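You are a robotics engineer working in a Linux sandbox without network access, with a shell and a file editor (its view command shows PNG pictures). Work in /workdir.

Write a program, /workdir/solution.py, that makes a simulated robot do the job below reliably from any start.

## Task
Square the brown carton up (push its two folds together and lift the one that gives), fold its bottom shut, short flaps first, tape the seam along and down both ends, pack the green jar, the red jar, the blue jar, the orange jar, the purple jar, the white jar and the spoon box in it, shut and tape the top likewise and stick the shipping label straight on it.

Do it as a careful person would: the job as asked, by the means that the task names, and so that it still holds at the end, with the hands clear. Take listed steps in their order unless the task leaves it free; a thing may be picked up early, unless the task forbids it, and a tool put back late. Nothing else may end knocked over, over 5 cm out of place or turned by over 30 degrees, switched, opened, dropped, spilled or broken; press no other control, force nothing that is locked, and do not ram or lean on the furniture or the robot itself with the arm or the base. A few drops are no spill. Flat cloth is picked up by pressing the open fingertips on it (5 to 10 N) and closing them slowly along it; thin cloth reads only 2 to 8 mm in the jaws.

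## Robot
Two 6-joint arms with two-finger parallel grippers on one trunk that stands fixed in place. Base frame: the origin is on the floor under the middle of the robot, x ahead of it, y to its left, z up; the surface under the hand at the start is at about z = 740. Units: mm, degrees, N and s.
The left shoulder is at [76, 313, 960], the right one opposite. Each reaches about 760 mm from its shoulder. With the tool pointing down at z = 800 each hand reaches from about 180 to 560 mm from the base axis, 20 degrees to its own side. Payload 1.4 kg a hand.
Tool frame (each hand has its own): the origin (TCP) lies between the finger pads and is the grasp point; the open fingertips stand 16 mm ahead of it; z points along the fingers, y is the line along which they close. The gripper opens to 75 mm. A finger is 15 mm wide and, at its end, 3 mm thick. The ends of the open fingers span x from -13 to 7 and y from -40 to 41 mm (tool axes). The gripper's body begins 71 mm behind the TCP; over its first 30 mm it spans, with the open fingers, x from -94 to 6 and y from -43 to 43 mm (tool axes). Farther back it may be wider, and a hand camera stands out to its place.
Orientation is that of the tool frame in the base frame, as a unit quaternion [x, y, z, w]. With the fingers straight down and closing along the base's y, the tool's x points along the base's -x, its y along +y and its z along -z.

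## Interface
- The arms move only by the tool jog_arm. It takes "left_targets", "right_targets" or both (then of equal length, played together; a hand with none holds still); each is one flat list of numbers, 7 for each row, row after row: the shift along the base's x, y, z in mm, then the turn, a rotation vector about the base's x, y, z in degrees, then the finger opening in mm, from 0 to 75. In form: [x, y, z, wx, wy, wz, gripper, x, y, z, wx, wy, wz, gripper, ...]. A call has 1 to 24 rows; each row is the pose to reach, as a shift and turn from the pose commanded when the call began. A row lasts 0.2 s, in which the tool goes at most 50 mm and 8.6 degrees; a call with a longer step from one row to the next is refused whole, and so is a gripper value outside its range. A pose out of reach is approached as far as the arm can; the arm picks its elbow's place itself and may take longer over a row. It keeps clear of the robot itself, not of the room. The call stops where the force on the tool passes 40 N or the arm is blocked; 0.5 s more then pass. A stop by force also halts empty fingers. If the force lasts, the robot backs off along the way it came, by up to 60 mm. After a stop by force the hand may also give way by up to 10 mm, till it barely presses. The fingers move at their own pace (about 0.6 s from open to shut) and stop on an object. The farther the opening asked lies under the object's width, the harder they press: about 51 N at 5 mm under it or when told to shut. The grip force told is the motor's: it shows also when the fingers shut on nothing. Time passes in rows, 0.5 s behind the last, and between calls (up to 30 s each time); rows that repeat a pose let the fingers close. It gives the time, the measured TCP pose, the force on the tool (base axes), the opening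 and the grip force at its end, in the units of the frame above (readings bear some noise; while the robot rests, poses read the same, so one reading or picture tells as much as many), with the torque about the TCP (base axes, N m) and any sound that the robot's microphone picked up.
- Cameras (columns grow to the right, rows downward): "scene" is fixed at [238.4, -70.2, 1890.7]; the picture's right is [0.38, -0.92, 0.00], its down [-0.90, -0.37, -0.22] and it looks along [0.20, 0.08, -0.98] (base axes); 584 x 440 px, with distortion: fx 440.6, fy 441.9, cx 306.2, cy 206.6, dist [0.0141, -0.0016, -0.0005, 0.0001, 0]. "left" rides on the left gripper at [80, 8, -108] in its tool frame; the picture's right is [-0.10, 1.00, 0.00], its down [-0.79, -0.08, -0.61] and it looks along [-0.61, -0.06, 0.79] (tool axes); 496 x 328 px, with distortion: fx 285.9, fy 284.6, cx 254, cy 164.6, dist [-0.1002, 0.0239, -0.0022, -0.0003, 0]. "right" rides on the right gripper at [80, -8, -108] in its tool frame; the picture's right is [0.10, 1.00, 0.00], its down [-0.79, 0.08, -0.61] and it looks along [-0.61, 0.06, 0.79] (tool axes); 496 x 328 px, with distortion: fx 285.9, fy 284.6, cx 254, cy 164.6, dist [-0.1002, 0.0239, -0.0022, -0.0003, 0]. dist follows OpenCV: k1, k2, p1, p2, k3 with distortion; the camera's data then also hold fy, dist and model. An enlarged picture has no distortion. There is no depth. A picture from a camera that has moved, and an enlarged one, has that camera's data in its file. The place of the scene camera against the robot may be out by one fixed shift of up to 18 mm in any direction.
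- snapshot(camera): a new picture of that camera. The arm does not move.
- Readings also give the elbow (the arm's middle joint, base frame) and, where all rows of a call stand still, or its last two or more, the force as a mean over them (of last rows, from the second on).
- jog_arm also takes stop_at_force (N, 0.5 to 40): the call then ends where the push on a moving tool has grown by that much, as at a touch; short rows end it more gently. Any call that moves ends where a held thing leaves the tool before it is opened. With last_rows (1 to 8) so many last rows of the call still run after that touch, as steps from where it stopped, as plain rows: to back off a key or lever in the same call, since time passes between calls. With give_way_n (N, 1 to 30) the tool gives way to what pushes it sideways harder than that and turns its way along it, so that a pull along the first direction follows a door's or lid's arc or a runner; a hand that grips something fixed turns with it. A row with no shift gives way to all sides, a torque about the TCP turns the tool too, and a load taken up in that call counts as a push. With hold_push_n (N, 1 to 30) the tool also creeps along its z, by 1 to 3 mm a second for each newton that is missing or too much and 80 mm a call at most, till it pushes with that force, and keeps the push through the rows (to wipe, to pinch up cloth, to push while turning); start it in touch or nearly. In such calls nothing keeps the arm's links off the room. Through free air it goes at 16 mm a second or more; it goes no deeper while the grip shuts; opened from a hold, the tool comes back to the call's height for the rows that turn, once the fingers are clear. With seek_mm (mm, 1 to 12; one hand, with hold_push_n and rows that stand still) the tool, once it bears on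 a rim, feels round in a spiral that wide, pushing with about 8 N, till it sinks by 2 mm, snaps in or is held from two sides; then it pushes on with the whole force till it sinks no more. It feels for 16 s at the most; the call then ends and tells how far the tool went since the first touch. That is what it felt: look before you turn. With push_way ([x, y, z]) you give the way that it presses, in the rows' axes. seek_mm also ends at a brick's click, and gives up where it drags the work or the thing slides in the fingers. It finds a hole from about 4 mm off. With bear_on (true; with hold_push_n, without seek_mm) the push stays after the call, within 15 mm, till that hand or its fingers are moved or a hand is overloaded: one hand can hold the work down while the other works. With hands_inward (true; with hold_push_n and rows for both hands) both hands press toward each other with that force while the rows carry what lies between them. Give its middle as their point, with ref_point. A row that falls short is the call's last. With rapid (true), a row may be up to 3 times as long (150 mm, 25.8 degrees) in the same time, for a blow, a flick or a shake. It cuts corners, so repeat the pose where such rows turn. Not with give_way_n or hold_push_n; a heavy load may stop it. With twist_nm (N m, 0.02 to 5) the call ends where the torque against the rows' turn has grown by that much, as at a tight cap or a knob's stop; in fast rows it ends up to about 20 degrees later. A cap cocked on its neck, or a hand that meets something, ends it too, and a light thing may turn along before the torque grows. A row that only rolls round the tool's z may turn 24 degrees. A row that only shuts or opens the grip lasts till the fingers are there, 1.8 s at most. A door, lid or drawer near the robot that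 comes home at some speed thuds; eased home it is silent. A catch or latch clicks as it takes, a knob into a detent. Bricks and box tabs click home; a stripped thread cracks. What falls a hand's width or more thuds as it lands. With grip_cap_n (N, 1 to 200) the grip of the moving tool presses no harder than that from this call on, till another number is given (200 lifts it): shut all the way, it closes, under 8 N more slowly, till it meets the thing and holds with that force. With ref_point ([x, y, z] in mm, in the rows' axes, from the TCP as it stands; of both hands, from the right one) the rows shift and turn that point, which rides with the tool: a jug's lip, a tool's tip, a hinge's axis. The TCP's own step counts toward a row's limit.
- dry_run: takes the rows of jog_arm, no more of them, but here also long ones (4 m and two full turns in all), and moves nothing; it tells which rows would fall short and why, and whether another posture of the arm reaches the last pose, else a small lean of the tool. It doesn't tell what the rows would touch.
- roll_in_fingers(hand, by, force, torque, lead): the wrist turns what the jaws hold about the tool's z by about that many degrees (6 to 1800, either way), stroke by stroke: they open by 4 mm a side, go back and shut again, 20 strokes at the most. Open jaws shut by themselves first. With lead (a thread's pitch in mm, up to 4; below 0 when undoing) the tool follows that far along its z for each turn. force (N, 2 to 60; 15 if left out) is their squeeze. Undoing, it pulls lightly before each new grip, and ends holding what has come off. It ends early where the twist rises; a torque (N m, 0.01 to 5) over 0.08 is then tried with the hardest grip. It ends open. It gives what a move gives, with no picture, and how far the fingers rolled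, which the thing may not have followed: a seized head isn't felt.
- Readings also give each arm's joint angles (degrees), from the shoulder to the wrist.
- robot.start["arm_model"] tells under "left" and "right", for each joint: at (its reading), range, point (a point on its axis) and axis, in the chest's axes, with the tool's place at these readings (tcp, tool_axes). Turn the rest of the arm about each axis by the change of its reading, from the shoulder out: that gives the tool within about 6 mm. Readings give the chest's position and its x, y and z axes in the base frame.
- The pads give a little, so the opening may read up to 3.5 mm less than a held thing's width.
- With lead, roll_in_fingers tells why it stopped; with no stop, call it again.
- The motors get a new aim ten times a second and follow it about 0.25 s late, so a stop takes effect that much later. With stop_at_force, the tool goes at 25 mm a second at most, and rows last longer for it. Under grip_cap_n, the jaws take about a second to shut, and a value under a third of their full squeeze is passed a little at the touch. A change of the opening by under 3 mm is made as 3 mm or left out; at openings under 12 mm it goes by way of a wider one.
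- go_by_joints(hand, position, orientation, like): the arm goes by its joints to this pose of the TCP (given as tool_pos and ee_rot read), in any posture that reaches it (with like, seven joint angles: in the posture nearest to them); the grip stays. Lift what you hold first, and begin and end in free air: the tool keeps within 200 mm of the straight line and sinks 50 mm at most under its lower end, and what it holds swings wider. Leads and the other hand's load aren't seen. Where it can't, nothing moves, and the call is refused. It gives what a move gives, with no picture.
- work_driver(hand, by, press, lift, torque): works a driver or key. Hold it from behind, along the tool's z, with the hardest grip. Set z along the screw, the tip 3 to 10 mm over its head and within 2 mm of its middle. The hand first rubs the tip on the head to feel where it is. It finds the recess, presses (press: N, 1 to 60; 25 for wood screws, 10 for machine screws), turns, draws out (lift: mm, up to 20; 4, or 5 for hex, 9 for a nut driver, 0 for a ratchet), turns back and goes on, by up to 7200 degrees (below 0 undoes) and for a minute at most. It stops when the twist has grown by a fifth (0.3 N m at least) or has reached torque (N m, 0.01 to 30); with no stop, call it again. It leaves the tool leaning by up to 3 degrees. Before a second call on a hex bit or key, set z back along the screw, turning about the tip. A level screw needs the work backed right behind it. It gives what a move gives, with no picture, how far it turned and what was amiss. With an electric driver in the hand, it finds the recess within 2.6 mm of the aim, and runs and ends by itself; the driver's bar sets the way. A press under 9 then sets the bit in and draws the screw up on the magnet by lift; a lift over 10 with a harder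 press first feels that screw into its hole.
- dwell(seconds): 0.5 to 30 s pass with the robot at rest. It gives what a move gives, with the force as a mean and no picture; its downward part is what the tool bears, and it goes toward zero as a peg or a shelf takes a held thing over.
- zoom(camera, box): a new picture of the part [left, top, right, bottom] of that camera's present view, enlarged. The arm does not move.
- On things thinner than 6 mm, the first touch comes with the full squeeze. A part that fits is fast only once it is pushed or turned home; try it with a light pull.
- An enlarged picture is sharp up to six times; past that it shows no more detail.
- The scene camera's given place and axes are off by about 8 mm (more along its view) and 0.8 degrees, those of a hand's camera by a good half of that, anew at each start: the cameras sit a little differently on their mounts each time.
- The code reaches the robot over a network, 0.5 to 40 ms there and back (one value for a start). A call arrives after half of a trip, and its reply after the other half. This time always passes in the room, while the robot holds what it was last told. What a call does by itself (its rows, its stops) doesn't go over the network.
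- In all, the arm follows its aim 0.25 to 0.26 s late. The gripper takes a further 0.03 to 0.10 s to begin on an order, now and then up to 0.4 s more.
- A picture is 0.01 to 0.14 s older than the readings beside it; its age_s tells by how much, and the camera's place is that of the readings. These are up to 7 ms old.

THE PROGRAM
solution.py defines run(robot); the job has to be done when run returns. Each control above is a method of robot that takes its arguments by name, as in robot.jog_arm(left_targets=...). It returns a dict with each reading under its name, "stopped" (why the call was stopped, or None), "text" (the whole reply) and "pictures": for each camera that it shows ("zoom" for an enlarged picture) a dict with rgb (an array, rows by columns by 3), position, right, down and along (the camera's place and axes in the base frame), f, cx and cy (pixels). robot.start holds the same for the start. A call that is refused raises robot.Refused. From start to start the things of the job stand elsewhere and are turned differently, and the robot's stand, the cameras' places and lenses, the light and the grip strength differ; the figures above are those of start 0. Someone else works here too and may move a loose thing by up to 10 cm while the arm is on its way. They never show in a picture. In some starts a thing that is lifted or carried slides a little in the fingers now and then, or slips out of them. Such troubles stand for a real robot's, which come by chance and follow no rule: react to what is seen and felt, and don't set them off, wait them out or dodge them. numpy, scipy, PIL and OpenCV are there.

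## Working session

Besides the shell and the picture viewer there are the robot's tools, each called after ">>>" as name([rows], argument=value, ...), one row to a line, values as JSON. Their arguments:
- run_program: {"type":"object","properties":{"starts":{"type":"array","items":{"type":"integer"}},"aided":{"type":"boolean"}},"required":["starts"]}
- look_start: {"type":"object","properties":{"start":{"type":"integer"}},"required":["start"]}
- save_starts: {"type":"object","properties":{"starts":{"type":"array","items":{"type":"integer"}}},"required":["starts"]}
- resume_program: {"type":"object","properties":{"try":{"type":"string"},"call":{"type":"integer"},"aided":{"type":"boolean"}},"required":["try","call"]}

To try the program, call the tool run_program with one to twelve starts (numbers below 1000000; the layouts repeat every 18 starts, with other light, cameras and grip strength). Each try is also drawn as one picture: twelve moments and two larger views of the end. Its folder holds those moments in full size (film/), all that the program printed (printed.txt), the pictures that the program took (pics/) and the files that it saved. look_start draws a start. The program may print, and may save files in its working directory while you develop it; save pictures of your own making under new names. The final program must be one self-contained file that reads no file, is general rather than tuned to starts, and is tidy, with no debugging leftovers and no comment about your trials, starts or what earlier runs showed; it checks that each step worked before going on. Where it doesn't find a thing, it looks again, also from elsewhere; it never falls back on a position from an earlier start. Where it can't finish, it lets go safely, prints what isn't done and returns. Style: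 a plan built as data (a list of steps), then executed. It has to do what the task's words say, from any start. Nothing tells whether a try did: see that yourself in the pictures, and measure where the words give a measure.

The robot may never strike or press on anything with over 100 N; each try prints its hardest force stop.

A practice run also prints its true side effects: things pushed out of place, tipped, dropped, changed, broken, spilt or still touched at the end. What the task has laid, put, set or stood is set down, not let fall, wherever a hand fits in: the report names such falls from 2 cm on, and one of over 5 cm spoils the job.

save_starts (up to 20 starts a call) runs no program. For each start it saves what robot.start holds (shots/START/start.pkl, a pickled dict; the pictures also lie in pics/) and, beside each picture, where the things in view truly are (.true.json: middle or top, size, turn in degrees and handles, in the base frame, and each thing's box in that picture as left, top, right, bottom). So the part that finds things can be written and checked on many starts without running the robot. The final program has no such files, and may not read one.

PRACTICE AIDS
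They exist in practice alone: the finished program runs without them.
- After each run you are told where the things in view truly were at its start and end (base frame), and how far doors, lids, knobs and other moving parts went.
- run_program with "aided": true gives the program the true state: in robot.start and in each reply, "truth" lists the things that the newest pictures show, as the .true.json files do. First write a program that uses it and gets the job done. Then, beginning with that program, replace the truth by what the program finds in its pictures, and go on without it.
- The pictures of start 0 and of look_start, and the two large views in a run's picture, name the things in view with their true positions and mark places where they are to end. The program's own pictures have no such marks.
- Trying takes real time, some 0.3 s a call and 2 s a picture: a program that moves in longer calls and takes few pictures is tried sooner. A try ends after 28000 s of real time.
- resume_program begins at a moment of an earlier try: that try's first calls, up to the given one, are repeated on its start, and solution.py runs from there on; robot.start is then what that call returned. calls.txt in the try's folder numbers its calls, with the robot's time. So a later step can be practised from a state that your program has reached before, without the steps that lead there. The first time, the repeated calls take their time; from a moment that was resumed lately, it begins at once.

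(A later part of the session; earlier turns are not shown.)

```bash
cd /workdir; cat src/q_steps.py src/r_plan.py
```

```text
# ---------------------------------------------------------------------------------------------
# Making room. What a step needs is told by a function that gives its merit in a supposed cell.
# ---------------------------------------------------------------------------------------------

Stand = namedtuple('Stand', 'x y yaw suits enough', defaults=(GOOD - 0.2,))


def make_room(cell, suits):
    """Sets those goods aside that stand in the way of a step."""
    away = loose(cell)
    wanted = min(FAIR, suits(cell.supposed(away)) - 0.3)
    expect(np.isfinite(wanted), 'there is no room for the hands')
    if suits(cell) >= wanted:
        return
    for name in away[::-1]:
        if suits(cell.supposed(set(away) - {name})) >= wanted:
            away.remove(name)

    def harmless(pose):
        then = cell.supposed(away)
        then.set_thing(name, pose)
        return suits(then) >= wanted

    while away:
        name = away.pop()
        find_item(cell, name)
        move_item(cell, name, harmless)


def box_spots(cell, stand, tipping):
    """Free poses for the box, tipped by this angle, and their costs: the nearest to the wished stand first."""
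    attitude = rot(X, tipping) @ rot(Z, -heading(cell.box)) @ shift(-place(cell.box)) @ cell.box
    outline = carried(attitude, box_outline(extent(cell.upper), extent(cell.lower)))
    c = choices(x=range(300, 541, 20), y=range(-160, 161, 20), yaw=stand.yaw + np.arange(-24, 25, 8))
    spots = on_table(c.x, c.y, c.yaw)[:, 0] @ shift(0, 0, -outline[:, 2].min())
    balls = carried(spots, outline[::2])
    room = gap(balls, cell.solids('table', 'carton'))
    costs = norm(vec(c.x - stand.x, c.y - stand.y, 4 * (c.yaw - stand.yaw)))[:, 0] / 400 + np.maximum(0, 0.6 - room / 80)
    order = [n for n in np.argsort(costs) if room[n] > 12 and cell.inside_table(balls[n]).min() > -45]
    return spots[order] @ attitude, costs[order]


def move_merit(cell, stand, spot):
    score = stand.suits(cell.supposed(box=spot))
    return weakest(score, plan_carry(cell, spot)[0]) if np.isfinite(score) else score


def plan_stand(cell, stand, tipping):
    """The best pose found for the box, among some that differ well from each other."""
    (spots, costs), plans = box_spots(cell, stand, tipping), []
    while len(spots) and len(plans) < 24 and top(plans)[0] < GOOD - len(plans) / 20:
        plans.append((move_merit(cell, stand, spots[0]) - costs[0] / 2, spots[0]))
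        other = norm(place(spots) - place(spots[0])) + 3 * norm(turn_between(spots, spots[0])) > 45
        spots, costs = spots[other], costs[other]
    return top(plans)


def stand_box(cell, stand, tipping=0):
    """Has the box stand, tipped by this angle, where a step can be done; moves goods aside if need be."""
    for enough in (stand.enough, 0.3, 0):
        here = -np.inf if tipping else stand.suits(cell)
        if here > min(enough, stand.enough):
            return
        score, spot = top([(weakest(here, 2.2) + 0.1, None), plan_stand(cell, stand, tipping)])
        if score < FAIR and loose(cell):
            better, spot = top([(score + 0.3, spot), plan_stand(cell.supposed(loose(cell)), stand, tipping)])
            if better > score + 0.3:
                make_room(cell, lambda then: move_merit(then, stand, spot))
                score = better
        print('stand', round(here, 2), round(score, 2))  #dbg
        expect(np.isfinite(score), 'there is no room for the carton')
        if spot is None:
            return
        carry(cell, spot)
        meant = cell.box
        find_box(cell)
        expect(cell.box[2, :3] @ meant[2, :3] > 0.5, 'the carton did not tip over')
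        if tipping:
            return


def tipping_merit(cell):
    """The merit of tipping the box over where it stands."""
    spots, _ = box_spots(cell, Stand(*place(cell.box)[:2], 90, None), 90)
    return plan_carry(cell, spots[0])[0] if len(spots) else -np.inf


def bottom_merit(cell):
    return weakest(plan_flaps(cell, OVERFOLD_SHORT)[0], plan_flaps(cell.supposed(upper=(90, 0, 90, 0)), SHUT_LONG)[0])


def item_merit(cell, name):
    return top((put.merit, None) for _, _, put in packing_ways(cell, name))[0]


def packing_merit(cell):
    spread = cell.supposed(upper=(-50, 0, -50, 0))
    puts = [item_merit(spread, name) for name in ITEMS[1::2] + ITEMS[-1:]]
    return weakest(*puts, plan_flaps(cell, SPREAD_SHORT)[0], plan_flaps(spread, RAISE_SHORT)[0])


FOR_TIPPING = Stand(400, 0, 90, tipping_merit)
FOR_FOLDING = Stand(400, -10, 98, bottom_merit, 0.8)
FOR_SHUTTING = Stand(410, -30, 110, lambda cell: plan_flaps(cell, SHUT_LONG)[0], 0.6)
FOR_TAPING = Stand(440, -60, 143, lambda cell: plan_tape(cell)[0])
FOR_PACKING = Stand(400, 0, 98, packing_merit, 0.7)
FOR_RAISING = Stand(400, 0, 98, lambda cell: plan_flaps(cell, RAISE_SHORT)[0], 0.3)
FOR_TUCKING = Stand(410, -30, 110, lambda cell: plan_tuck(cell)[0])
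FOR_LABELLING = Stand(420, -20, 110, lambda cell: plan_label(cell)[0])


# ---------------------------------------------------------------------------------------------
# The steps. Each ends with a look that shows whether it worked, and can be taken up again.
# ---------------------------------------------------------------------------------------------

def square(cell):
    find_sleeve(cell)
    if cell.opened < 80:
        make_room(cell, lambda then: plan_square(then)[0])
        square_up(cell)
        find_sleeve(cell)
    expect(cell.opened > 80, 'the carton is not square')
    cell.set_box(cell.sleeve @ shift(0, 0, SHORT / 2 + CARD) @ rot(Z, 90) @ rot(X, 90))


def turn_up(cell, bottom, stand):
    """Tips the box over, away from the robot, until its bottom or its top is up."""
    while cell.box[2, 2] < 0.5 or cell.bottom_up != bottom:
        last = cell.box[2, 2] < 0.5
        if not np.isfinite(plan_stand(cell.supposed(loose(cell)), stand if last else FOR_TIPPING, 90)[0]):
            stand_box(cell, FOR_TIPPING)
        stand_box(cell, stand if last else FOR_TIPPING, 90)


def fold_flaps(cell, fold, stand):
    stand_box(cell, stand)
    short = push_flaps(cell, fold)
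    seen = find_box(cell)
    print('short', I(short), 'seen', I(seen))  #dbg
    if max(short) > 20 or max(abs(seen[side] - fold.rest) for side in fold.pair) > 25:
        cell.set_box(upper=list(seen))
        raise Trouble('the flaps did not go as far as they should')


def fold_bottom(cell):
    if max(cell.upper[side] for side in LONG_FLAPS) < 25:
        fold_flaps(cell, OVERFOLD_SHORT, FOR_FOLDING)
    fold_flaps(cell, SHUT_LONG, FOR_SHUTTING)


def tape_seam(cell):
    stand_box(cell, FOR_TAPING)
    find_gun(cell)
    if gun_access(cell, cell.poses[GUN], TAPE_GRASP) < 0.3:
        spot = best(plan_gun_turn(cell))
        print('gun turn', plan_gun_turn(cell)[0], I(place(spot)), I(heading(spot)))  #dbg
        take_gun(cell, TURN_GRASP)
        lay_gun(cell, spot)
        find_gun(cell)
    take_gun(cell, TAPE_GRASP)
    tape(cell)
    lay_gun(cell, cell.poses[GUN])
    cell.go_home('right')
    seen = find_box(cell)
    print('seen', I(seen))  #dbg
    expect(min(seen[side] for side in LONG_FLAPS) > 75, 'the tape does not hold the flaps shut')


def pack(cell, name):
    stand_box(cell, FOR_PACKING._replace(suits=lambda then: item_merit(then, name), enough=0))
    find_item(cell, name)
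    pack_item(cell, name)
    find_box(cell)
    pack_rep(cell)  #dbg


def fold_top(cell):
    if max(cell.upper[side] for side in LONG_FLAPS) < 25:
        stand_box(cell, FOR_TUCKING)
        tuck_flaps(cell)
        seen = find_box(cell)
        print('seen', I(seen))  #dbg
    fold_flaps(cell, SHUT_LONG, FOR_SHUTTING)


def label_box(cell):
    if LABEL not in cell.handled:
        stand_box(cell, FOR_LABELLING)
        find_label(cell)
        take_label(cell)
    if cell.arms['right'].load.name == LABEL:
        stick_label(cell)
    find_box(cell)


def return_gun(cell):
    stand_box(cell, FOR_TIPPING._replace(suits=lambda then: 1 + gun_access(then, cell.gun_home, TURN_GRASP)))
    find_gun(cell)
    take_gun(cell, TURN_GRASP)
    lay_gun(cell, cell.gun_home)
    find_gun(cell)
    expect(norm(place(cell.poses[GUN] - cell.gun_home)) < 20, 'the tape gun is not back in its place')


# ---------------------------------------------------------------------------------------------
# The plan, and carrying it out
# ---------------------------------------------------------------------------------------------

Step = namedtuple('Step', 'name action arguments', defaults=((),))
PLAN = [
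    Step('measure the arms against the carton and the board', calibrate),
    Step('find the things on the table', survey),
    Step('feel the height of the table', feel_table),
    Step('square the carton up', square),
    Step('stand it bottom up', turn_up, (True, FOR_FOLDING)),
    Step('fold the bottom shut', fold_bottom),
    Step('tape the bottom', tape_seam),
    Step('turn it right side up', turn_up, (False, FOR_PACKING)),
    Step('spread the short top flaps', fold_flaps, (SPREAD_SHORT, FOR_PACKING)),
    *(Step(f'pack the {name}', pack, (name,)) for name in ITEMS),
    Step('raise the short top flaps', fold_flaps, (RAISE_SHORT, FOR_RAISING)),
    Step('fold the top shut', fold_top),
    Step('tape the top', tape_seam),
    Step('stick the label on', label_box),
    Step('put the tape gun back', return_gun),
]
TRIES = 4


def let_go(cell, keep=None):
    """After trouble: sets down what the hands hold, except the thing `keep`, and takes them out of the way."""
    for arm in cell.arms.values():
        arm.aim, arm.force, arm.contact = arm.pose, np.zeros(3), TIP * Z
    for hand, arm in cell.arms.items():
        opening = arm.opening if arm.load.name else max(arm.opening, 8)
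        cell.move(speed=12, **{hand: [Aim(None, opening), Aim(shift(0, 0, 30) @ arm.aim @ shift(0, 0, -15))]})
    for hand in sorted(HANDS, key=lambda hand: bool(cell.arms[hand].load.name)):
        if cell.arms[hand].load.name not in (None, keep):
            put_back(cell, hand)
        cell.go_home(hand)


def attempt(cell, step):
    """Tries a step several times, and tells whether it worked."""
    for number in range(TRIES):
        try:
            if number:
                let_go(cell, keep=LABEL)
            if number and cell.box is not None:
                find_box(cell)
            step.action(cell, *step.arguments)
            return True
        except (Trouble, cell.robot.Refused) as trouble:
            print(f'{step.name}: {trouble}')
            cell.troubled()  #dbg
    return False


def run(robot):
    cell = Cell(robot)
    for number, step in enumerate(PLAN):
        if not attempt(cell, step):
            attempt(cell, Step('let go', let_go))
            print('Not done:', '; '.join(step.name for step in PLAN[number:]))
            return
    print('The carton is packed, taped and labelled.')
```

```bash
cd /workdir; cat src/a_geometry.py src/b_arm.py src/c_motion.py
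```

```text
"""Square, fold, tape, pack and label a shipping carton with two soft-jointed arms.

Lengths are in mm, angles in degrees, forces in N. A pose is a 4 x 4 matrix in the base frame;
most functions also take whole arrays of poses, so that many ways of doing a step can be
compared at once.
"""
import copy
import itertools
import re
from collections import namedtuple

import cv2
import numpy as np
from scipy import ndimage, sparse
from scipy.optimize import least_squares
from scipy.spatial.transform import Rotation


class Trouble(Exception):
    """A step could not be done, or did not have its effect."""


def expect(holds, otherwise):
    if not holds:
        raise Trouble(otherwise)


# ---------------------------------------------------------------------------------------------
# Geometry
# ---------------------------------------------------------------------------------------------

X, Y, Z = np.eye(3)
DOWN = np.diag([-1.0, 1.0, -1.0, 1.0])
TABLE = 740.0


def vec(*parts):
    return np.stack(np.broadcast_arrays(*parts), -1).astype(float)


def sin(angle):
    return np.sin(np.radians(angle))


def cos(angle):
    return np.cos(np.radians(angle))


def atan2(y, x):
    return np.degrees(np.arctan2(y, x))


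def wrap(angle, period=360):
    return (angle + period / 2) % period - period / 2


def norm(v):
    return np.linalg.norm(v, axis=-1)


def unit(v):
    return np.asarray(v, float) / norm(v)[..., None]


def shift(*parts):
    """A pure shift, from a vector or from its three parts."""
    offset = vec(*parts) if len(parts) == 3 else np.asarray(parts[0], float)
    pose = np.broadcast_to(np.eye(4), offset.shape[:-1] + (4, 4)).copy()
    pose[..., :3, 3] = offset
    return pose


def rot(axis, angle):
    """A pure turn about a unit axis."""
    x, y, z = axis
    cross = np.array([[0, -z, y, 0], [z, 0, -x, 0], [-y, x, 0, 0], [0, 0, 0, 0]])
    angle = np.asarray(angle, float)[..., None, None]
    return np.eye(4) + sin(angle) * cross + (1 - cos(angle)) * (cross @ cross)


def twist(numbers):
    """The pose given by a shift and a rotation vector."""
    numbers = np.asarray(numbers, float)
    pose = shift(numbers[..., :3])
    pose[..., :3, :3] = Rotation.from_rotvec(numbers[..., 3:6], degrees=True).as_matrix()
    return pose


def turn_between(a, b):
    """The rotation vector, in base axes, that takes pose a to pose b."""
    turn = b[..., :3, :3] @ np.swapaxes(a[..., :3, :3], -1, -2)
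    return Rotation.from_matrix(turn).as_rotvec(degrees=True)


def blend(a, b, share):
    """The poses at these shares of the straight way from a to b."""
    share = np.asarray(share, float)[..., None]
    pose = twist(np.concatenate([share * np.zeros(3), share * turn_between(a, b)], -1)) @ a
    pose[..., :3, 3] = place(a) + share * (place(b) - place(a))
    return pose


def inv(pose):
    back = np.zeros_like(pose)
    back[..., :3, :3] = np.swapaxes(pose[..., :3, :3], -1, -2)
    back[..., :3, 3] = -np.einsum('...ij,...j->...i', back[..., :3, :3], place(pose))
    back[..., 3, 3] = 1
    return back


def place(pose):
    return pose[..., :3, 3]


def heading(pose):
    return atan2(pose[..., 1, 0], pose[..., 0, 0])


def along(pose, direction):
    return np.einsum('...ij,...j->...i', pose[..., :3, :3], np.asarray(direction, float))


def at(pose, point):
    return along(pose, point) + place(pose)


def on_table(x, y, yaw=0):
    return shift(x, y, TABLE) @ rot(Z, yaw)


def choices(**ranges):
    """All combinations of the named values, as one column of shape (n, 1) for each name."""
    columns = np.array(list(itertools.product(*ranges.values())), float).T[..., None]
    return namedtuple('Choices', ranges)(*columns)


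Solid = namedtuple('Solid', 'pose half rounding', defaults=(0,))


def block(pose, low, high):
    """The solid between two corners given in this frame."""
    low, high = np.asarray(low, float), np.asarray(high, float)
    return Solid(pose @ shift((low + high) / 2), np.abs(high - low) / 2)


def drum(pose, radius, height):
    """An upright cylinder standing on the origin of this frame."""
    return Solid(pose @ shift(0, 0, height / 2), vec(radius, radius, height / 2), radius)


def gap(balls, solids):
    """The least room between balls (..., n, 4: centre and radius) and the solids."""
    columns = np.swapaxes(balls, -1, -2).astype('float32', order='C')
    radii = columns[..., 3, :].copy()
    columns[..., 3, :] = 1
    least = np.full(radii.shape, 999, 'float32')
    for pose, half, rounding in solids:
        local = np.abs(np.float32(inv(pose)[..., :3, :]) @ columns) - np.float32(half - rounding * (X + Y))[:, None]
        x, y, z = np.moveaxis(local, -2, 0)
        least = np.minimum(least, corner_distance(corner_distance(x, y) - rounding, z))
    return np.float64((least - radii).min(-1))


def corner_distance(x, y):
    """The signed distance from the quadrant where x and y are both negative."""
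    return np.sqrt(np.maximum(x, 0) ** 2 + np.maximum(y, 0) ** 2) + np.minimum(np.maximum(x, y), 0)


def gap_between(a, b):
    """The least room between two sets of balls."""
    if a.size > 50000 and b.ndim == 2:
        return np.concatenate([gap_between(half, b) for half in np.array_split(a, 2)])
    squares = a[..., :3] @ np.swapaxes(-2 * b[..., :3], -1, -2)
    squares += (a[..., :3] ** 2).sum(-1)[..., None] + 0.01
    squares += (b[..., :3] ** 2).sum(-1)[..., None, :]
    return ((np.sqrt(squares) - b[..., None, :, 3]).min(-1) - a[..., 3]).min(-1)


def portions(numbers, size):
    """Splits a long job into parts, to spare memory."""
    return np.array_split(numbers, 1 + len(numbers) // size)


def carried(pose, balls):
    """Balls given in a frame, in the base frame."""
    centres = balls[..., :3] @ np.swapaxes(pose[..., :3, :3], -1, -2) + place(pose)[..., None, :]
    return np.concatenate([centres, np.broadcast_to(balls[..., 3:], centres.shape[:-1] + (1,))], -1)


# ---------------------------------------------------------------------------------------------
# The arms: kinematics and shape
# ---------------------------------------------------------------------------------------------

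HANDS = ('left', 'right')
OTHER = {'left': 'right', 'right': 'left'}
SIDE = {'left': -1, 'right': 1}
BASE = {hand: vec(60, -300 * side, 960) for hand, side in SIDE.items()}
JOINT_LOW = vec(-148, -88, 2, -88, 2, -118)
JOINT_HIGH = vec(173, 118, 175, 88, 178, 118)
STIFFNESS = vec(300, 330, 250, 12, 12, 10) * 1000
UPPER_ARM, FOREARM, WRIST, WRIST_TO_TCP = 264, vec(-60, 0, 245), 74, vec(44, 0, 166.3)
LINK_WEIGHTS = ((1, 14.4, (0, 0, 132)), (2, 9.6, (-30, 0, 122)), (3, 4.6, (0, 0, 37)),
                (4, 3.9, (0, 0, 20)), (5, 6.9, (5, 0, 80)))
FLEX_PER_NM = vec(0, 0.05, 0.02, 0.3, 0.3, 0)
PLAY = vec(0, 0.1, 0, 0.1, 0.1, 0.2)
TIP = 16
FINGER_PROFILE = ((1.5, 3, -6), (12, 5.6, -15), (23, 8, -25), (36, 12.5, -36), (48, 17, -47),
                  (60, 21, -66), (71, 24, -93))


def joint_axes(hand):
    side = SIDE[hand]
    return np.array([side * Z, Y, Y, Y, side * X, side * Z])


def link_frames(hand, joints):
    """The frames of the six links, each with its origin on its joint."""
    angles = np.moveaxis(joints - vec(0, 0, 0, 0, 90, 0), -1, 0)
    offsets = (BASE[hand], 20 * X, UPPER_ARM * Z, FOREARM, WRIST * Z, 0 * Z)
    frames, frame = [], np.eye(4)
    for offset, axis, angle in zip(offsets, joint_axes(hand), angles):
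        frame = frame @ shift(offset) @ rot(axis, angle)
        frames.append(frame)
    return frames


def forward(hand, joints):
    return link_frames(hand, joints)[5] @ shift(WRIST_TO_TCP)


def inverse(hand, pose):
    """The joint angles for a pose; the elbow angle is negative where it is too far away."""
    wrist = at(pose, -WRIST_TO_TCP) - BASE[hand]
    swing = atan2(wrist[..., 1], wrist[..., 0])
    local = rot(Z, -swing) @ pose
    lean = np.degrees(np.arcsin(np.clip(-local[..., 1, 2], -1, 1)))
    slope = wrap(atan2(local[..., 0, 2], local[..., 2, 2]) - 120) + 120
    roll = heading(rot(X, -lean) @ rot(Y, -slope) @ local)
    out = np.hypot(wrist[..., 0], wrist[..., 1]) - 20 - WRIST * sin(slope)
    up = wrist[..., 2] - WRIST * cos(slope)
    lower, crank = norm(FOREARM), atan2(-FOREARM[0], FOREARM[2])
    cosine = (out ** 2 + up ** 2 - UPPER_ARM ** 2 - lower ** 2) / (2 * UPPER_ARM * lower)
    bend = np.degrees(np.arccos(np.clip(cosine, -1, 1)))
    shoulder = atan2(out, up) - atan2(lower * sin(bend), UPPER_ARM + lower * cos(bend))
    elbow = np.where(cosine < 1, bend + crank, -100 * cosine)
    side = SIDE[hand]
    return vec(side * swing, shoulder, elbow, slope - shoulder - elbow, 90 + side * lean, side * roll)


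def joint_room(joints):
    """Degrees left before the nearest joint limit; a nearly straight elbow counts as one."""
    room = np.minimum(joints - JOINT_LOW, JOINT_HIGH - joints)
    return np.minimum(room.min(-1), (joints[..., 2] - 22) / 2)


def joint_torques(hand, frames, point, force, link=5):
    """What a force at a point of this link does to each joint, in N mm."""
    torques = [(along(frame, axis) * np.cross(point - place(frame), force)).sum(-1) * (n <= link)
               for n, (frame, axis) in enumerate(zip(frames, joint_axes(hand)))]
    return vec(*torques)


def flex(hand, joints):
    """How far the arm's own weight bends the joints beyond their readings."""
    frames = link_frames(hand, joints)
    torque = sum(joint_torques(hand, frames, at(frames[link], middle), -weight * Z, link)
                 for link, weight, middle in LINK_WEIGHTS) / 1000
    return FLEX_PER_NM * torque + PLAY * np.tanh(torque / 0.1)


def finger_shape():
    """Balls that fill one finger, its inner face at y = 0; the first two are its tip."""
    return np.array([(x, thick / 2, TIP - depth, thick / 2)
                     for depth, thick, back in FINGER_PROFILE
                     for x in np.linspace(7 - thick / 2, back + thick / 2, 2 + int(depth ** 0.5 / 2.4))])


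def finger_edges():
    """Points along the four edges of one finger."""
    depths, thick, back = np.array(FINGER_PROFILE).T
    return np.array([(x, y, TIP - depth) for depth in range(0, 72, 4)
                     for x in (7, np.interp(depth, depths, back)) for y in (0, np.interp(depth, depths, thick))])


FINGER, FINGER_EDGES = finger_shape(), finger_edges()
HAND_BODY = np.array(
    [(x, y, -80, 14) for x in (-81, -56, -31, -6) for y in (-29, 0, 29)]
    + [(x, y, z, 2) for x in (-93, 6) for y in (-41, 41) for z in (-72, -90)]
    + [(-44, 0, z, 29) for z in (-110, -145, -180)] + [(-85, 0, -104, 14)]
    + [(x, 0, -127, 8) for x in (0, 20, 40, 60)] + [(90, 0, -125, 24)], float)
LINK_SHAPES = {1: np.array([(0, 0, z, 42) for z in (90, 180, 264)], float),
               2: np.array([(-60, 0, z, 42) for z in (10, 70, 130, 190, 245)], float),
               3: np.array([(-40, 0, 30, 38), (-65, 0, 74, 40)], float)}
LINK_MARGIN = 26


def finger_balls(opening, first=0):
    """Both fingers in the tool frame, from ball number `first` on."""
    one = FINGER[first:] + np.asarray(opening, float)[..., None, None] * vec(0, 0.5, 0, 0)
    return np.concatenate([one, one * vec(1, -1, 1, 1)], -2)


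def body_balls(hand, joints):
    """The arm and the hand without its fingers."""
    frames = link_frames(hand, joints)
    parts = [carried(frames[link], shape) for link, shape in LINK_SHAPES.items()]
    return np.concatenate(parts + [carried(frames[5] @ shift(WRIST_TO_TCP), HAND_BODY)], -2)


def arm_balls(hand, pose, opening):
    fingers = carried(pose, finger_balls(opening))
    return np.concatenate([body_balls(hand, inverse(hand, pose)), fingers], -2)


def arms_apart(a, b):
    """The room between the balls of two arms; the robot itself keeps a margin round their links."""
    links = sum(map(len, LINK_SHAPES.values()))
    to_links = np.minimum(gap_between(a[..., :links, :], b), gap_between(a, b[..., :links, :]))
    return np.minimum(gap_between(a, b), to_links - LINK_MARGIN)


# ---------------------------------------------------------------------------------------------
# Moving the arms. Aims are true poses; the errors of the readings and the give of the soft
# joints under a load or a wanted push are made up for in the commands.
# ---------------------------------------------------------------------------------------------

Aim = namedtuple('Aim', 'pose opening force', defaults=(None, (0, 0, 0)))
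Option = namedtuple('Option', 'merit number way opening')
Load = namedtuple('Load', 'name way opening grasp width weight middle balls')
NO_LOAD = Load(None, None, 0, np.eye(4), 0, 0, 0 * Z, np.zeros((0, 4)))
GUN, FEEDER, LABEL = 'tape gun', 'label feeder', 'label'
ROWS_PER_CALL, ROW_SHIFT, ROW_TURN = 24, 48, 8.3
GOOD, FAIR = 1.6, 1.0
HOME = vec(-10, -5, 95, 70, 90, 0)
TRUNK = [block(np.eye(4), (-200, -490, 780), (156, 490, 856)), drum(shift(-80, 0, 850), 68, 1000)]
MOUNTS = [drum(shift(base - 110 * Z), 56, 162) for base in BASE.values()]


JOINTS, CAMERA, FOOT = slice(0, 6), slice(6, 12), slice(12, 18)
USUAL_ERRORS = np.r_[np.zeros(16), -0.7, 0]


def foot_error(hand, errors):
    return shift(BASE[hand]) @ twist(errors[..., FOOT]) @ shift(-BASE[hand])


def true_pose(hand, joints, errors):
    """Where the tool is at these readings, given the errors of the joints, the camera and the arm's foot."""
    return foot_error(hand, errors) @ forward(hand, joints + errors[..., JOINTS] + flex(hand, joints))


class Arm:
    """One arm: what it reads, what it was told, and how its readings err."""

    def __init__(self, hand, reply):
        self.hand, self.errors, self.load, self.contact = hand, USUAL_ERRORS, NO_LOAD, TIP * Z
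        self.read(reply)
        self.opening, self.mount = 75, inv(self.reading) @ camera_pose(reply['pictures'][hand])
        self.sight = HandView(self, reply['pictures'][hand])
        self.accept()
        self.stopped = False

    def read(self, reply):
        self.joints = np.delete(np.array(reply[self.hand + '_joint angles'], float), 2)
        self.reading = shift(reply[self.hand + '_tool_pos'])
        self.reading[:3, :3] = Rotation.from_quat(reply[self.hand + '_ee_rot']).as_matrix()
        self.width = reply[self.hand + '_width']

    def accept(self):
        """After a stop the robot takes the measured pose as the commanded one."""
        self.command, self.aim, self.force, self.stopped = self.reading, self.pose, np.zeros(3), True

    @property
    def pose(self):
        rounding = place(self.reading) - place(forward(self.hand, self.joints))
        return shift(rounding) @ true_pose(self.hand, self.joints, self.errors)

    def joints_for(self, pose):
        return inverse(self.hand, inv(foot_error(self.hand, self.errors)) @ pose) - self.errors[JOINTS]

    def pose_for(self, joints):
        return foot_error(self.hand, self.errors) @ forward(self.hand, joints + self.errors[JOINTS])

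    def lead(self, joints, force):
        """How far the command must lead the joints to bear the load and push with this force."""
        frames = link_frames(self.hand, joints)
< truncated lines 387-413 >
....load.balls)], -2)


class Cell:
    """The robot in its room."""

    def __init__(self, robot):
        self.robot = robot
        self.arms = {hand: Arm(hand, robot.start) for hand in HANDS}
        self.things = {'table': [block(np.eye(4), (-300, -1500, 600), (1500, 1500, TABLE))], 'robot': TRUNK}
        self.flat, self.sleeve, self.opened = None, None, FLAT_ANGLE
        self.box, self.or_else, self.upper, self.lower, self.bottom_up = None, [], UPRIGHT, UPRIGHT, False
        self.poses, self.packed, self.handled, self.sounds = {}, [], set(), ''
        self.gun_home = self.board = self.table = self.scene = self.survey = None
        self.scene_error = np.eye(4)

    def call(self, control, **arguments):
        reply = getattr(self.robot, control)(**arguments)
        self.sounds += ' '.join(re.findall('heard.*', reply['text']))
        if 'left_joint angles' in reply:
            for arm in self.arms.values():
                arm.read(reply)
        return reply

    def set_box(self, pose=None, upper=None, lower=None):
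        """Notes where the box is and how its flaps stand; a box that is turned over swaps its two ends."""
        self.box = self.box if pose is None else pose
        self.upper, self.lower = upper or self.upper, lower or self.lower
        if self.box[2, 2] < -0.5:
            self.box, self.upper, self.lower = self.box @ rot(X, 180), self.lower, self.upper
            self.bottom_up = not self.bottom_up
        self.things['carton'] = box_solids(self.box, self.upper, self.lower)

    def set_sleeve(self, base, angle):
        self.sleeve, self.opened, self.things['carton'] = base, angle, sleeve_solids(base, angle)

    def set_thing(self, name, pose):
        solids = gun_solids(pose) if name == GUN else feeder_solids(pose) if name == FEEDER else item_solids(name, pose)
        self.poses[name], self.things[name] = pose, solids

    def points(self, name):
        return np.vstack([corners(solid) for solid in self.things[name]])

    def inside_table(self, points):
        """How far points lie inside the part of the table that is known because things stood on it."""
        return np.minimum(points[..., :2] - self.table[0], self.table[1] - points[..., :2]).min(-1)

    def supposed(self, without=(), box=None, upper=None):
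        """A copy to plan with: without some things, or with the box or its flaps set otherwise."""
        cell = copy.copy(self)
        cell.things = {name: solids for name, solids in self.things.items() if name not in without}
        cell.poses = dict(self.poses)
        if box is not None or upper is not None:
            cell.set_box(box, upper)
        return cell

    def solids(self, *without):
        return [solid for name, parts in self.things.items() if name not in without for solid in parts]

    def move(self, speed=30, hold=0, stop_at_force=None, **ways):
        """Takes each named hand through its aims, in step with the other, at `speed` mm a row.

        Tells whether a touch ended the move; any other stop is trouble.
        """
        ways = {hand: [way] if isinstance(way, Aim) else list(way) for hand, way in ways.items()}
        now = {hand: Aim(self.arms[hand].aim, self.arms[hand].opening, self.arms[hand].force)
               for hand in ways}
        rows = []
        for aims in zip(*ways.values()):
            goal = {hand: Aim(now[hand].pose if aim.pose is None else aim.pose,
                              now[hand].opening if aim.opening is None else aim.opening,
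                              np.asarray(aim.force, float)) for hand, aim in zip(ways, aims)}
            count = max(max(norm(place(goal[hand].pose) - place(now[hand].pose)) / speed,
                            norm(turn_between(now[hand].pose, goal[hand].pose)) / min(7.5, speed / 3),
                            norm(goal[hand].force - now[hand].force) / 4, 1) for hand in ways)
            for share in np.linspace(0, 1, int(count + 0.99) + 1)[1:]:
                rows.append({hand: Aim(blend(now[hand].pose, goal[hand].pose, share), goal[hand].opening,
                                       now[hand].force + share * (goal[hand].force - now[hand].force))
                             for hand in ways})
            now = goal
        return self.play(rows + rows[-1:] * hold, stop_at_force)

    def play(self, rows, stop_at_force=None):
        """Sends rows of aims to the robot, adding rows wherever a step would be too long."""
        hands = list(rows[0])
        commands, last = [], {hand: self.arms[hand].command for hand in hands}
        for row in rows:
            goal = {hand: self.arms[hand].command_for(aim.pose, aim.force) for hand, aim in row.items()}
            count = max(max(norm(place(goal[hand]) - place(last[hand])) / ROW_SHIFT,
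                            norm(turn_between(last[hand], goal[hand])) / ROW_TURN) for hand in hands)
            commands += [(row, {hand: blend(last[hand], goal[hand], share) for hand in hands})
                         for share in np.linspace(0, 1, int(count) + 2)[1:]]
            last = goal
        options = {'stop_at_force': stop_at_force} if stop_at_force else {}
        for first in range(0, len(commands), ROWS_PER_CALL):
            part = commands[first:first + ROWS_PER_CALL]
            for hand in hands:
                start = self.arms[hand].command
                options[hand + '_targets'] = [
                    float(number) for row, poses in part for number in
                    (*place(poses[hand] - start), *turn_between(start, poses[hand]), row[hand].opening)]
            reply = self.call('jog_arm', **options)
            row, poses = part[-1]
            for hand in hands:
                arm = self.arms[hand]
                (arm.aim, arm.opening, arm.force), arm.command = row[hand], poses[hand]
            if reply['stopped'] or re.search('commanded pose is now|out of reach', reply['text']):
                for hand in hands:
                    self.arms[hand].accept()
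                if stop_at_force and 'limit' not in str(reply['stopped']):
                    return True
                raise Trouble(reply['stopped'] or 'an arm fell short of its aim')
        return False

    def felt(self, hand):
        """The mean force that a resting hand exerts on its surroundings, less what it carries."""
        reply = self.call('dwell', seconds=0.6)
        return -np.array(reply[hand + '_mean force']) - self.arms[hand].load.weight * Z

    def press(self, hand, direction, force, most=20):
        """Creeps on in this direction until the hand presses with the force; tells how far it went."""
        arm, gone = self.arms[hand], 0
        while gone < most and (missing := force - self.felt(hand) @ direction) > 0:
            step = np.clip(missing / 3, 0.7, 2)
            gone += step
            self.move(**{hand: Aim(shift(step * direction) @ arm.aim, None, arm.force)})
        return gone

    def catch_up(self, hand, direction):
        """Where the contact point has been held back from its aim, goes on in this direction till it is there."""
        arm = self.arms[hand]
        goal = at(arm.aim, arm.contact)
        for _ in range(3):
            behind = (goal - at(arm.pose, arm.contact)) @ direction
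            print('behind', round(behind, 1), end=' ')  #dbg
            if behind < 6:
                break
            self.move(speed=8, hold=1, **{hand: Aim(shift(min(behind, 10) * direction) @ arm.aim, None, arm.force)})

    def grip(self, hand, opening):
        arm = self.arms[hand]
        self.move(hold=3, **{hand: Aim(None, opening, arm.force)})
        return arm.width

    def room(self, hand, poses, opening, without=(), touched=(), pushed=()):
        """Joint room (degrees) and free room (mm) of ways (n, k, 4, 4) for one hand.

        Things named in `without` are left out. The fingertips may reach the solids in `touched`,
        the whole fingers those in `pushed`.
        """
        arm = self.arms[hand]
        joints = arm.joints_for(poses)
        joint = joint_room(joints).min(-1)
        free, opening = np.full(len(poses), -99.0), np.broadcast_to(opening, poses.shape[:2])
        solids, near = self.solids('table', *without), [*touched, *self.things['table']]
        for part in portions(np.flatnonzero(joint > 3), 400 // poses.shape[1]):
            tools = poses[part]
            body = body_balls(hand, inverse(hand, tools))
            free[part] = np.min([gap(body, [*solids, *near, *pushed]), arm.trunk_room(joints[part]),
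                                 gap(carried(tools, finger_balls(opening[part])), solids),
                                 3 * gap(carried(tools, finger_balls(opening[part], 6)), near)], 0).min(-1)
        return joint, free

    def options(self, hand, poses, opening, cost=0, **scene):
        """The feasible ones of several ways (n, k, 4, 4) for one hand, the best first."""
        merits = merit(*self.room(hand, poses, opening, **scene)) - np.ravel(cost)
        opening = np.broadcast_to(opening, poses.shape[:2])
        return [Option(merits[n], n, poses[n], opening[n]) for n in np.argsort(-merits) if np.isfinite(merits[n])]

    def pair(self, left=None, right=None):
        """The best options for two hands that keep apart, and their merit; a hand with none stands still."""
        options = {hand: given[:40] if given is not None else
                   [Option(2.3, 0, self.arms[hand].aim[None], self.arms[hand].opening)]
                   for hand, given in zip(HANDS, (left, right))}
        balls = {hand: [self.arms[hand].balls(option.way, option.opening) for option in options[hand]]
                 for hand in HANDS}
        sums = sorted(((weakest(a.merit, b.merit), i, j) for i, a in enumerate(options['left'])
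                       for j, b in enumerate(options['right'])), reverse=True)
        record, picks = -np.inf, None
        for total, i, j in sums[:600]:
            if total <= record:
                break
            apart = arms_apart(balls['left'][i], balls['right'][j]).min()
            if apart > 6 and (score := total - max(0, 0.7 - apart / 35)) > record:
                record, picks = score, {'left': options['left'][i], 'right': options['right'][j]}
        return record, picks

    def choose(self, hand, poses, opening, cost=0, **scene):
        """The best of several ways for one hand, with the other standing still."""
        return best(self.pair(**{hand: self.options(hand, poses, opening, cost, **scene)}))[hand]

    def travel(self, hand, pose, opening=None, without=()):
        """Takes a hand to a pose by a way that keeps clear of everything known."""
        arm = self.arms[hand]
        opening = arm.opening if opening is None else opening
        solids, other = self.solids(*without), self.arms[OTHER[hand]].balls()

        def clearance(joints):
            balls = arm.balls(arm.pose_for(joints), max(opening, arm.opening))
            return np.min([gap(balls, solids), arms_apart(balls, other) - 5, arm.trunk_room(joints)], 0)

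        ends = np.array([arm.aim, pose])
        raised = shift(0, 0, vec(0, 50, 110, 190))[:, None] @ ends
        nodes = arm.joints_for(raised.reshape(-1, 4, 4))
        spread = np.random.default_rng(0).normal(0, 25, (90, 6))
        nodes = np.vstack([nodes, HOME, (nodes[0] + nodes[1] + HOME) / 3 + spread,
                           nodes[:2].repeat(15, 0) + spread[:30] / 2])
        nodes = nodes[(joint_room(nodes) > 4) | (np.arange(len(nodes)) < 2)]
        for wanted in (30, 15, 5):
            corners = find_way(nodes, clearance, wanted)
            if corners is not None:
                break
        else:
            raise Trouble(f'no free way for the {hand} arm')
        rows = []
        for a, b in zip(corners, corners[1:]):
            poses = arm.pose_for(np.linspace(a, b, 20))
            count = max(norm(np.diff(place(poses), axis=0)).max() / (25 if arm.load.weight else 40),
                        norm(turn_between(poses[:-1], poses[1:])).max() / 7.5) * 19
            poses = arm.pose_for(np.linspace(a, b, int(count) + 2)[1:])
            rows += [{hand: Aim(step, opening, np.zeros(3))} for step in (*poses, poses[-1])]
        self.play(rows)

    def go_home(self, *hands):
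        for hand in hands:
            self.travel(hand, self.arms[hand].pose_for(HOME))
            if self.arms[hand].stopped:
                self.renew_command(hand)

    def renew_command(self, hand):
        """Gives the command as a whole pose: rows only tell changes, and a stop leaves it in doubt."""
        arm = self.arms[hand]
        before = place(arm.reading - arm.command), turn_between(arm.command, arm.reading)  #dbg
        self.call('go_by_joints', hand=hand, position=place(arm.command).tolist(),
                  orientation=Rotation.from_matrix(arm.command[:3, :3]).as_quat().tolist(),
                  like=np.insert(arm.joints, 2, 0).tolist())
        print('renewed', hand, *before, place(arm.reading - arm.command), turn_between(arm.command, arm.reading))  #dbg
        arm.stopped = False


def find_way(nodes, clearance, wanted):
    """The shortest chain of joint-space nodes from node 0 to node 1 that has enough room.

    Near the two ends, which may lie close to things, the room only has to grow steadily.
    """
    weights = vec(1, 1, 1, 0.5, 0.5, 0.3)
    lengths = norm((nodes[:, None] - nodes) * weights) + 10
    at_ends, checked = clearance(nodes[:2]) - 3, set()
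    for _ in range(150):
        total, before = sparse.csgraph.dijkstra(lengths, indices=1, return_predecessors=True)
        if not np.isfinite(total[0]):
            return None
        chain = [0]
        while chain[-1] != 1:
            chain.append(before[chain[-1]])
        for a, b in zip(chain, chain[1:]):
            if (a, b) in checked:
                continue
            steps = np.linspace(nodes[a], nodes[b], int(lengths[a, b] / 1.5))
            from_ends = norm((steps[:, None] - nodes[:2]) * weights)
            if (clearance(steps) < np.minimum(wanted, (at_ends + from_ends).min(-1))).any():
                lengths[a, b] = lengths[b, a] = np.inf
                break
            checked.add((a, b))
        else:
            return nodes[chain]
    return None


def merit(joint, free):
    """How good a way with this joint room and free room is; about 2 where both are ample."""
    score = np.interp(joint, (3, 6, 12), (-0.5, 0.5, 1)) + np.minimum(free / 15, 1)
    score = score + (np.minimum(joint, 30) + np.minimum(free, 40)) / 300
    return np.where((joint > 3) & (free > 0), score, -np.inf)


def weakest(*merits):
    """The merit of several ways that are all needed."""
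    return (min(merits) + sum(merits) / len(merits)) / 2


def top(scored):
    """The (merit, plan) pair with the highest merit."""
    return max(scored, key=lambda entry: entry[0], default=(-np.inf, None))


def best(*scored):
    score, plan = top(scored)
    expect(np.isfinite(score), 'there is no room for the hands')
    return plan
```

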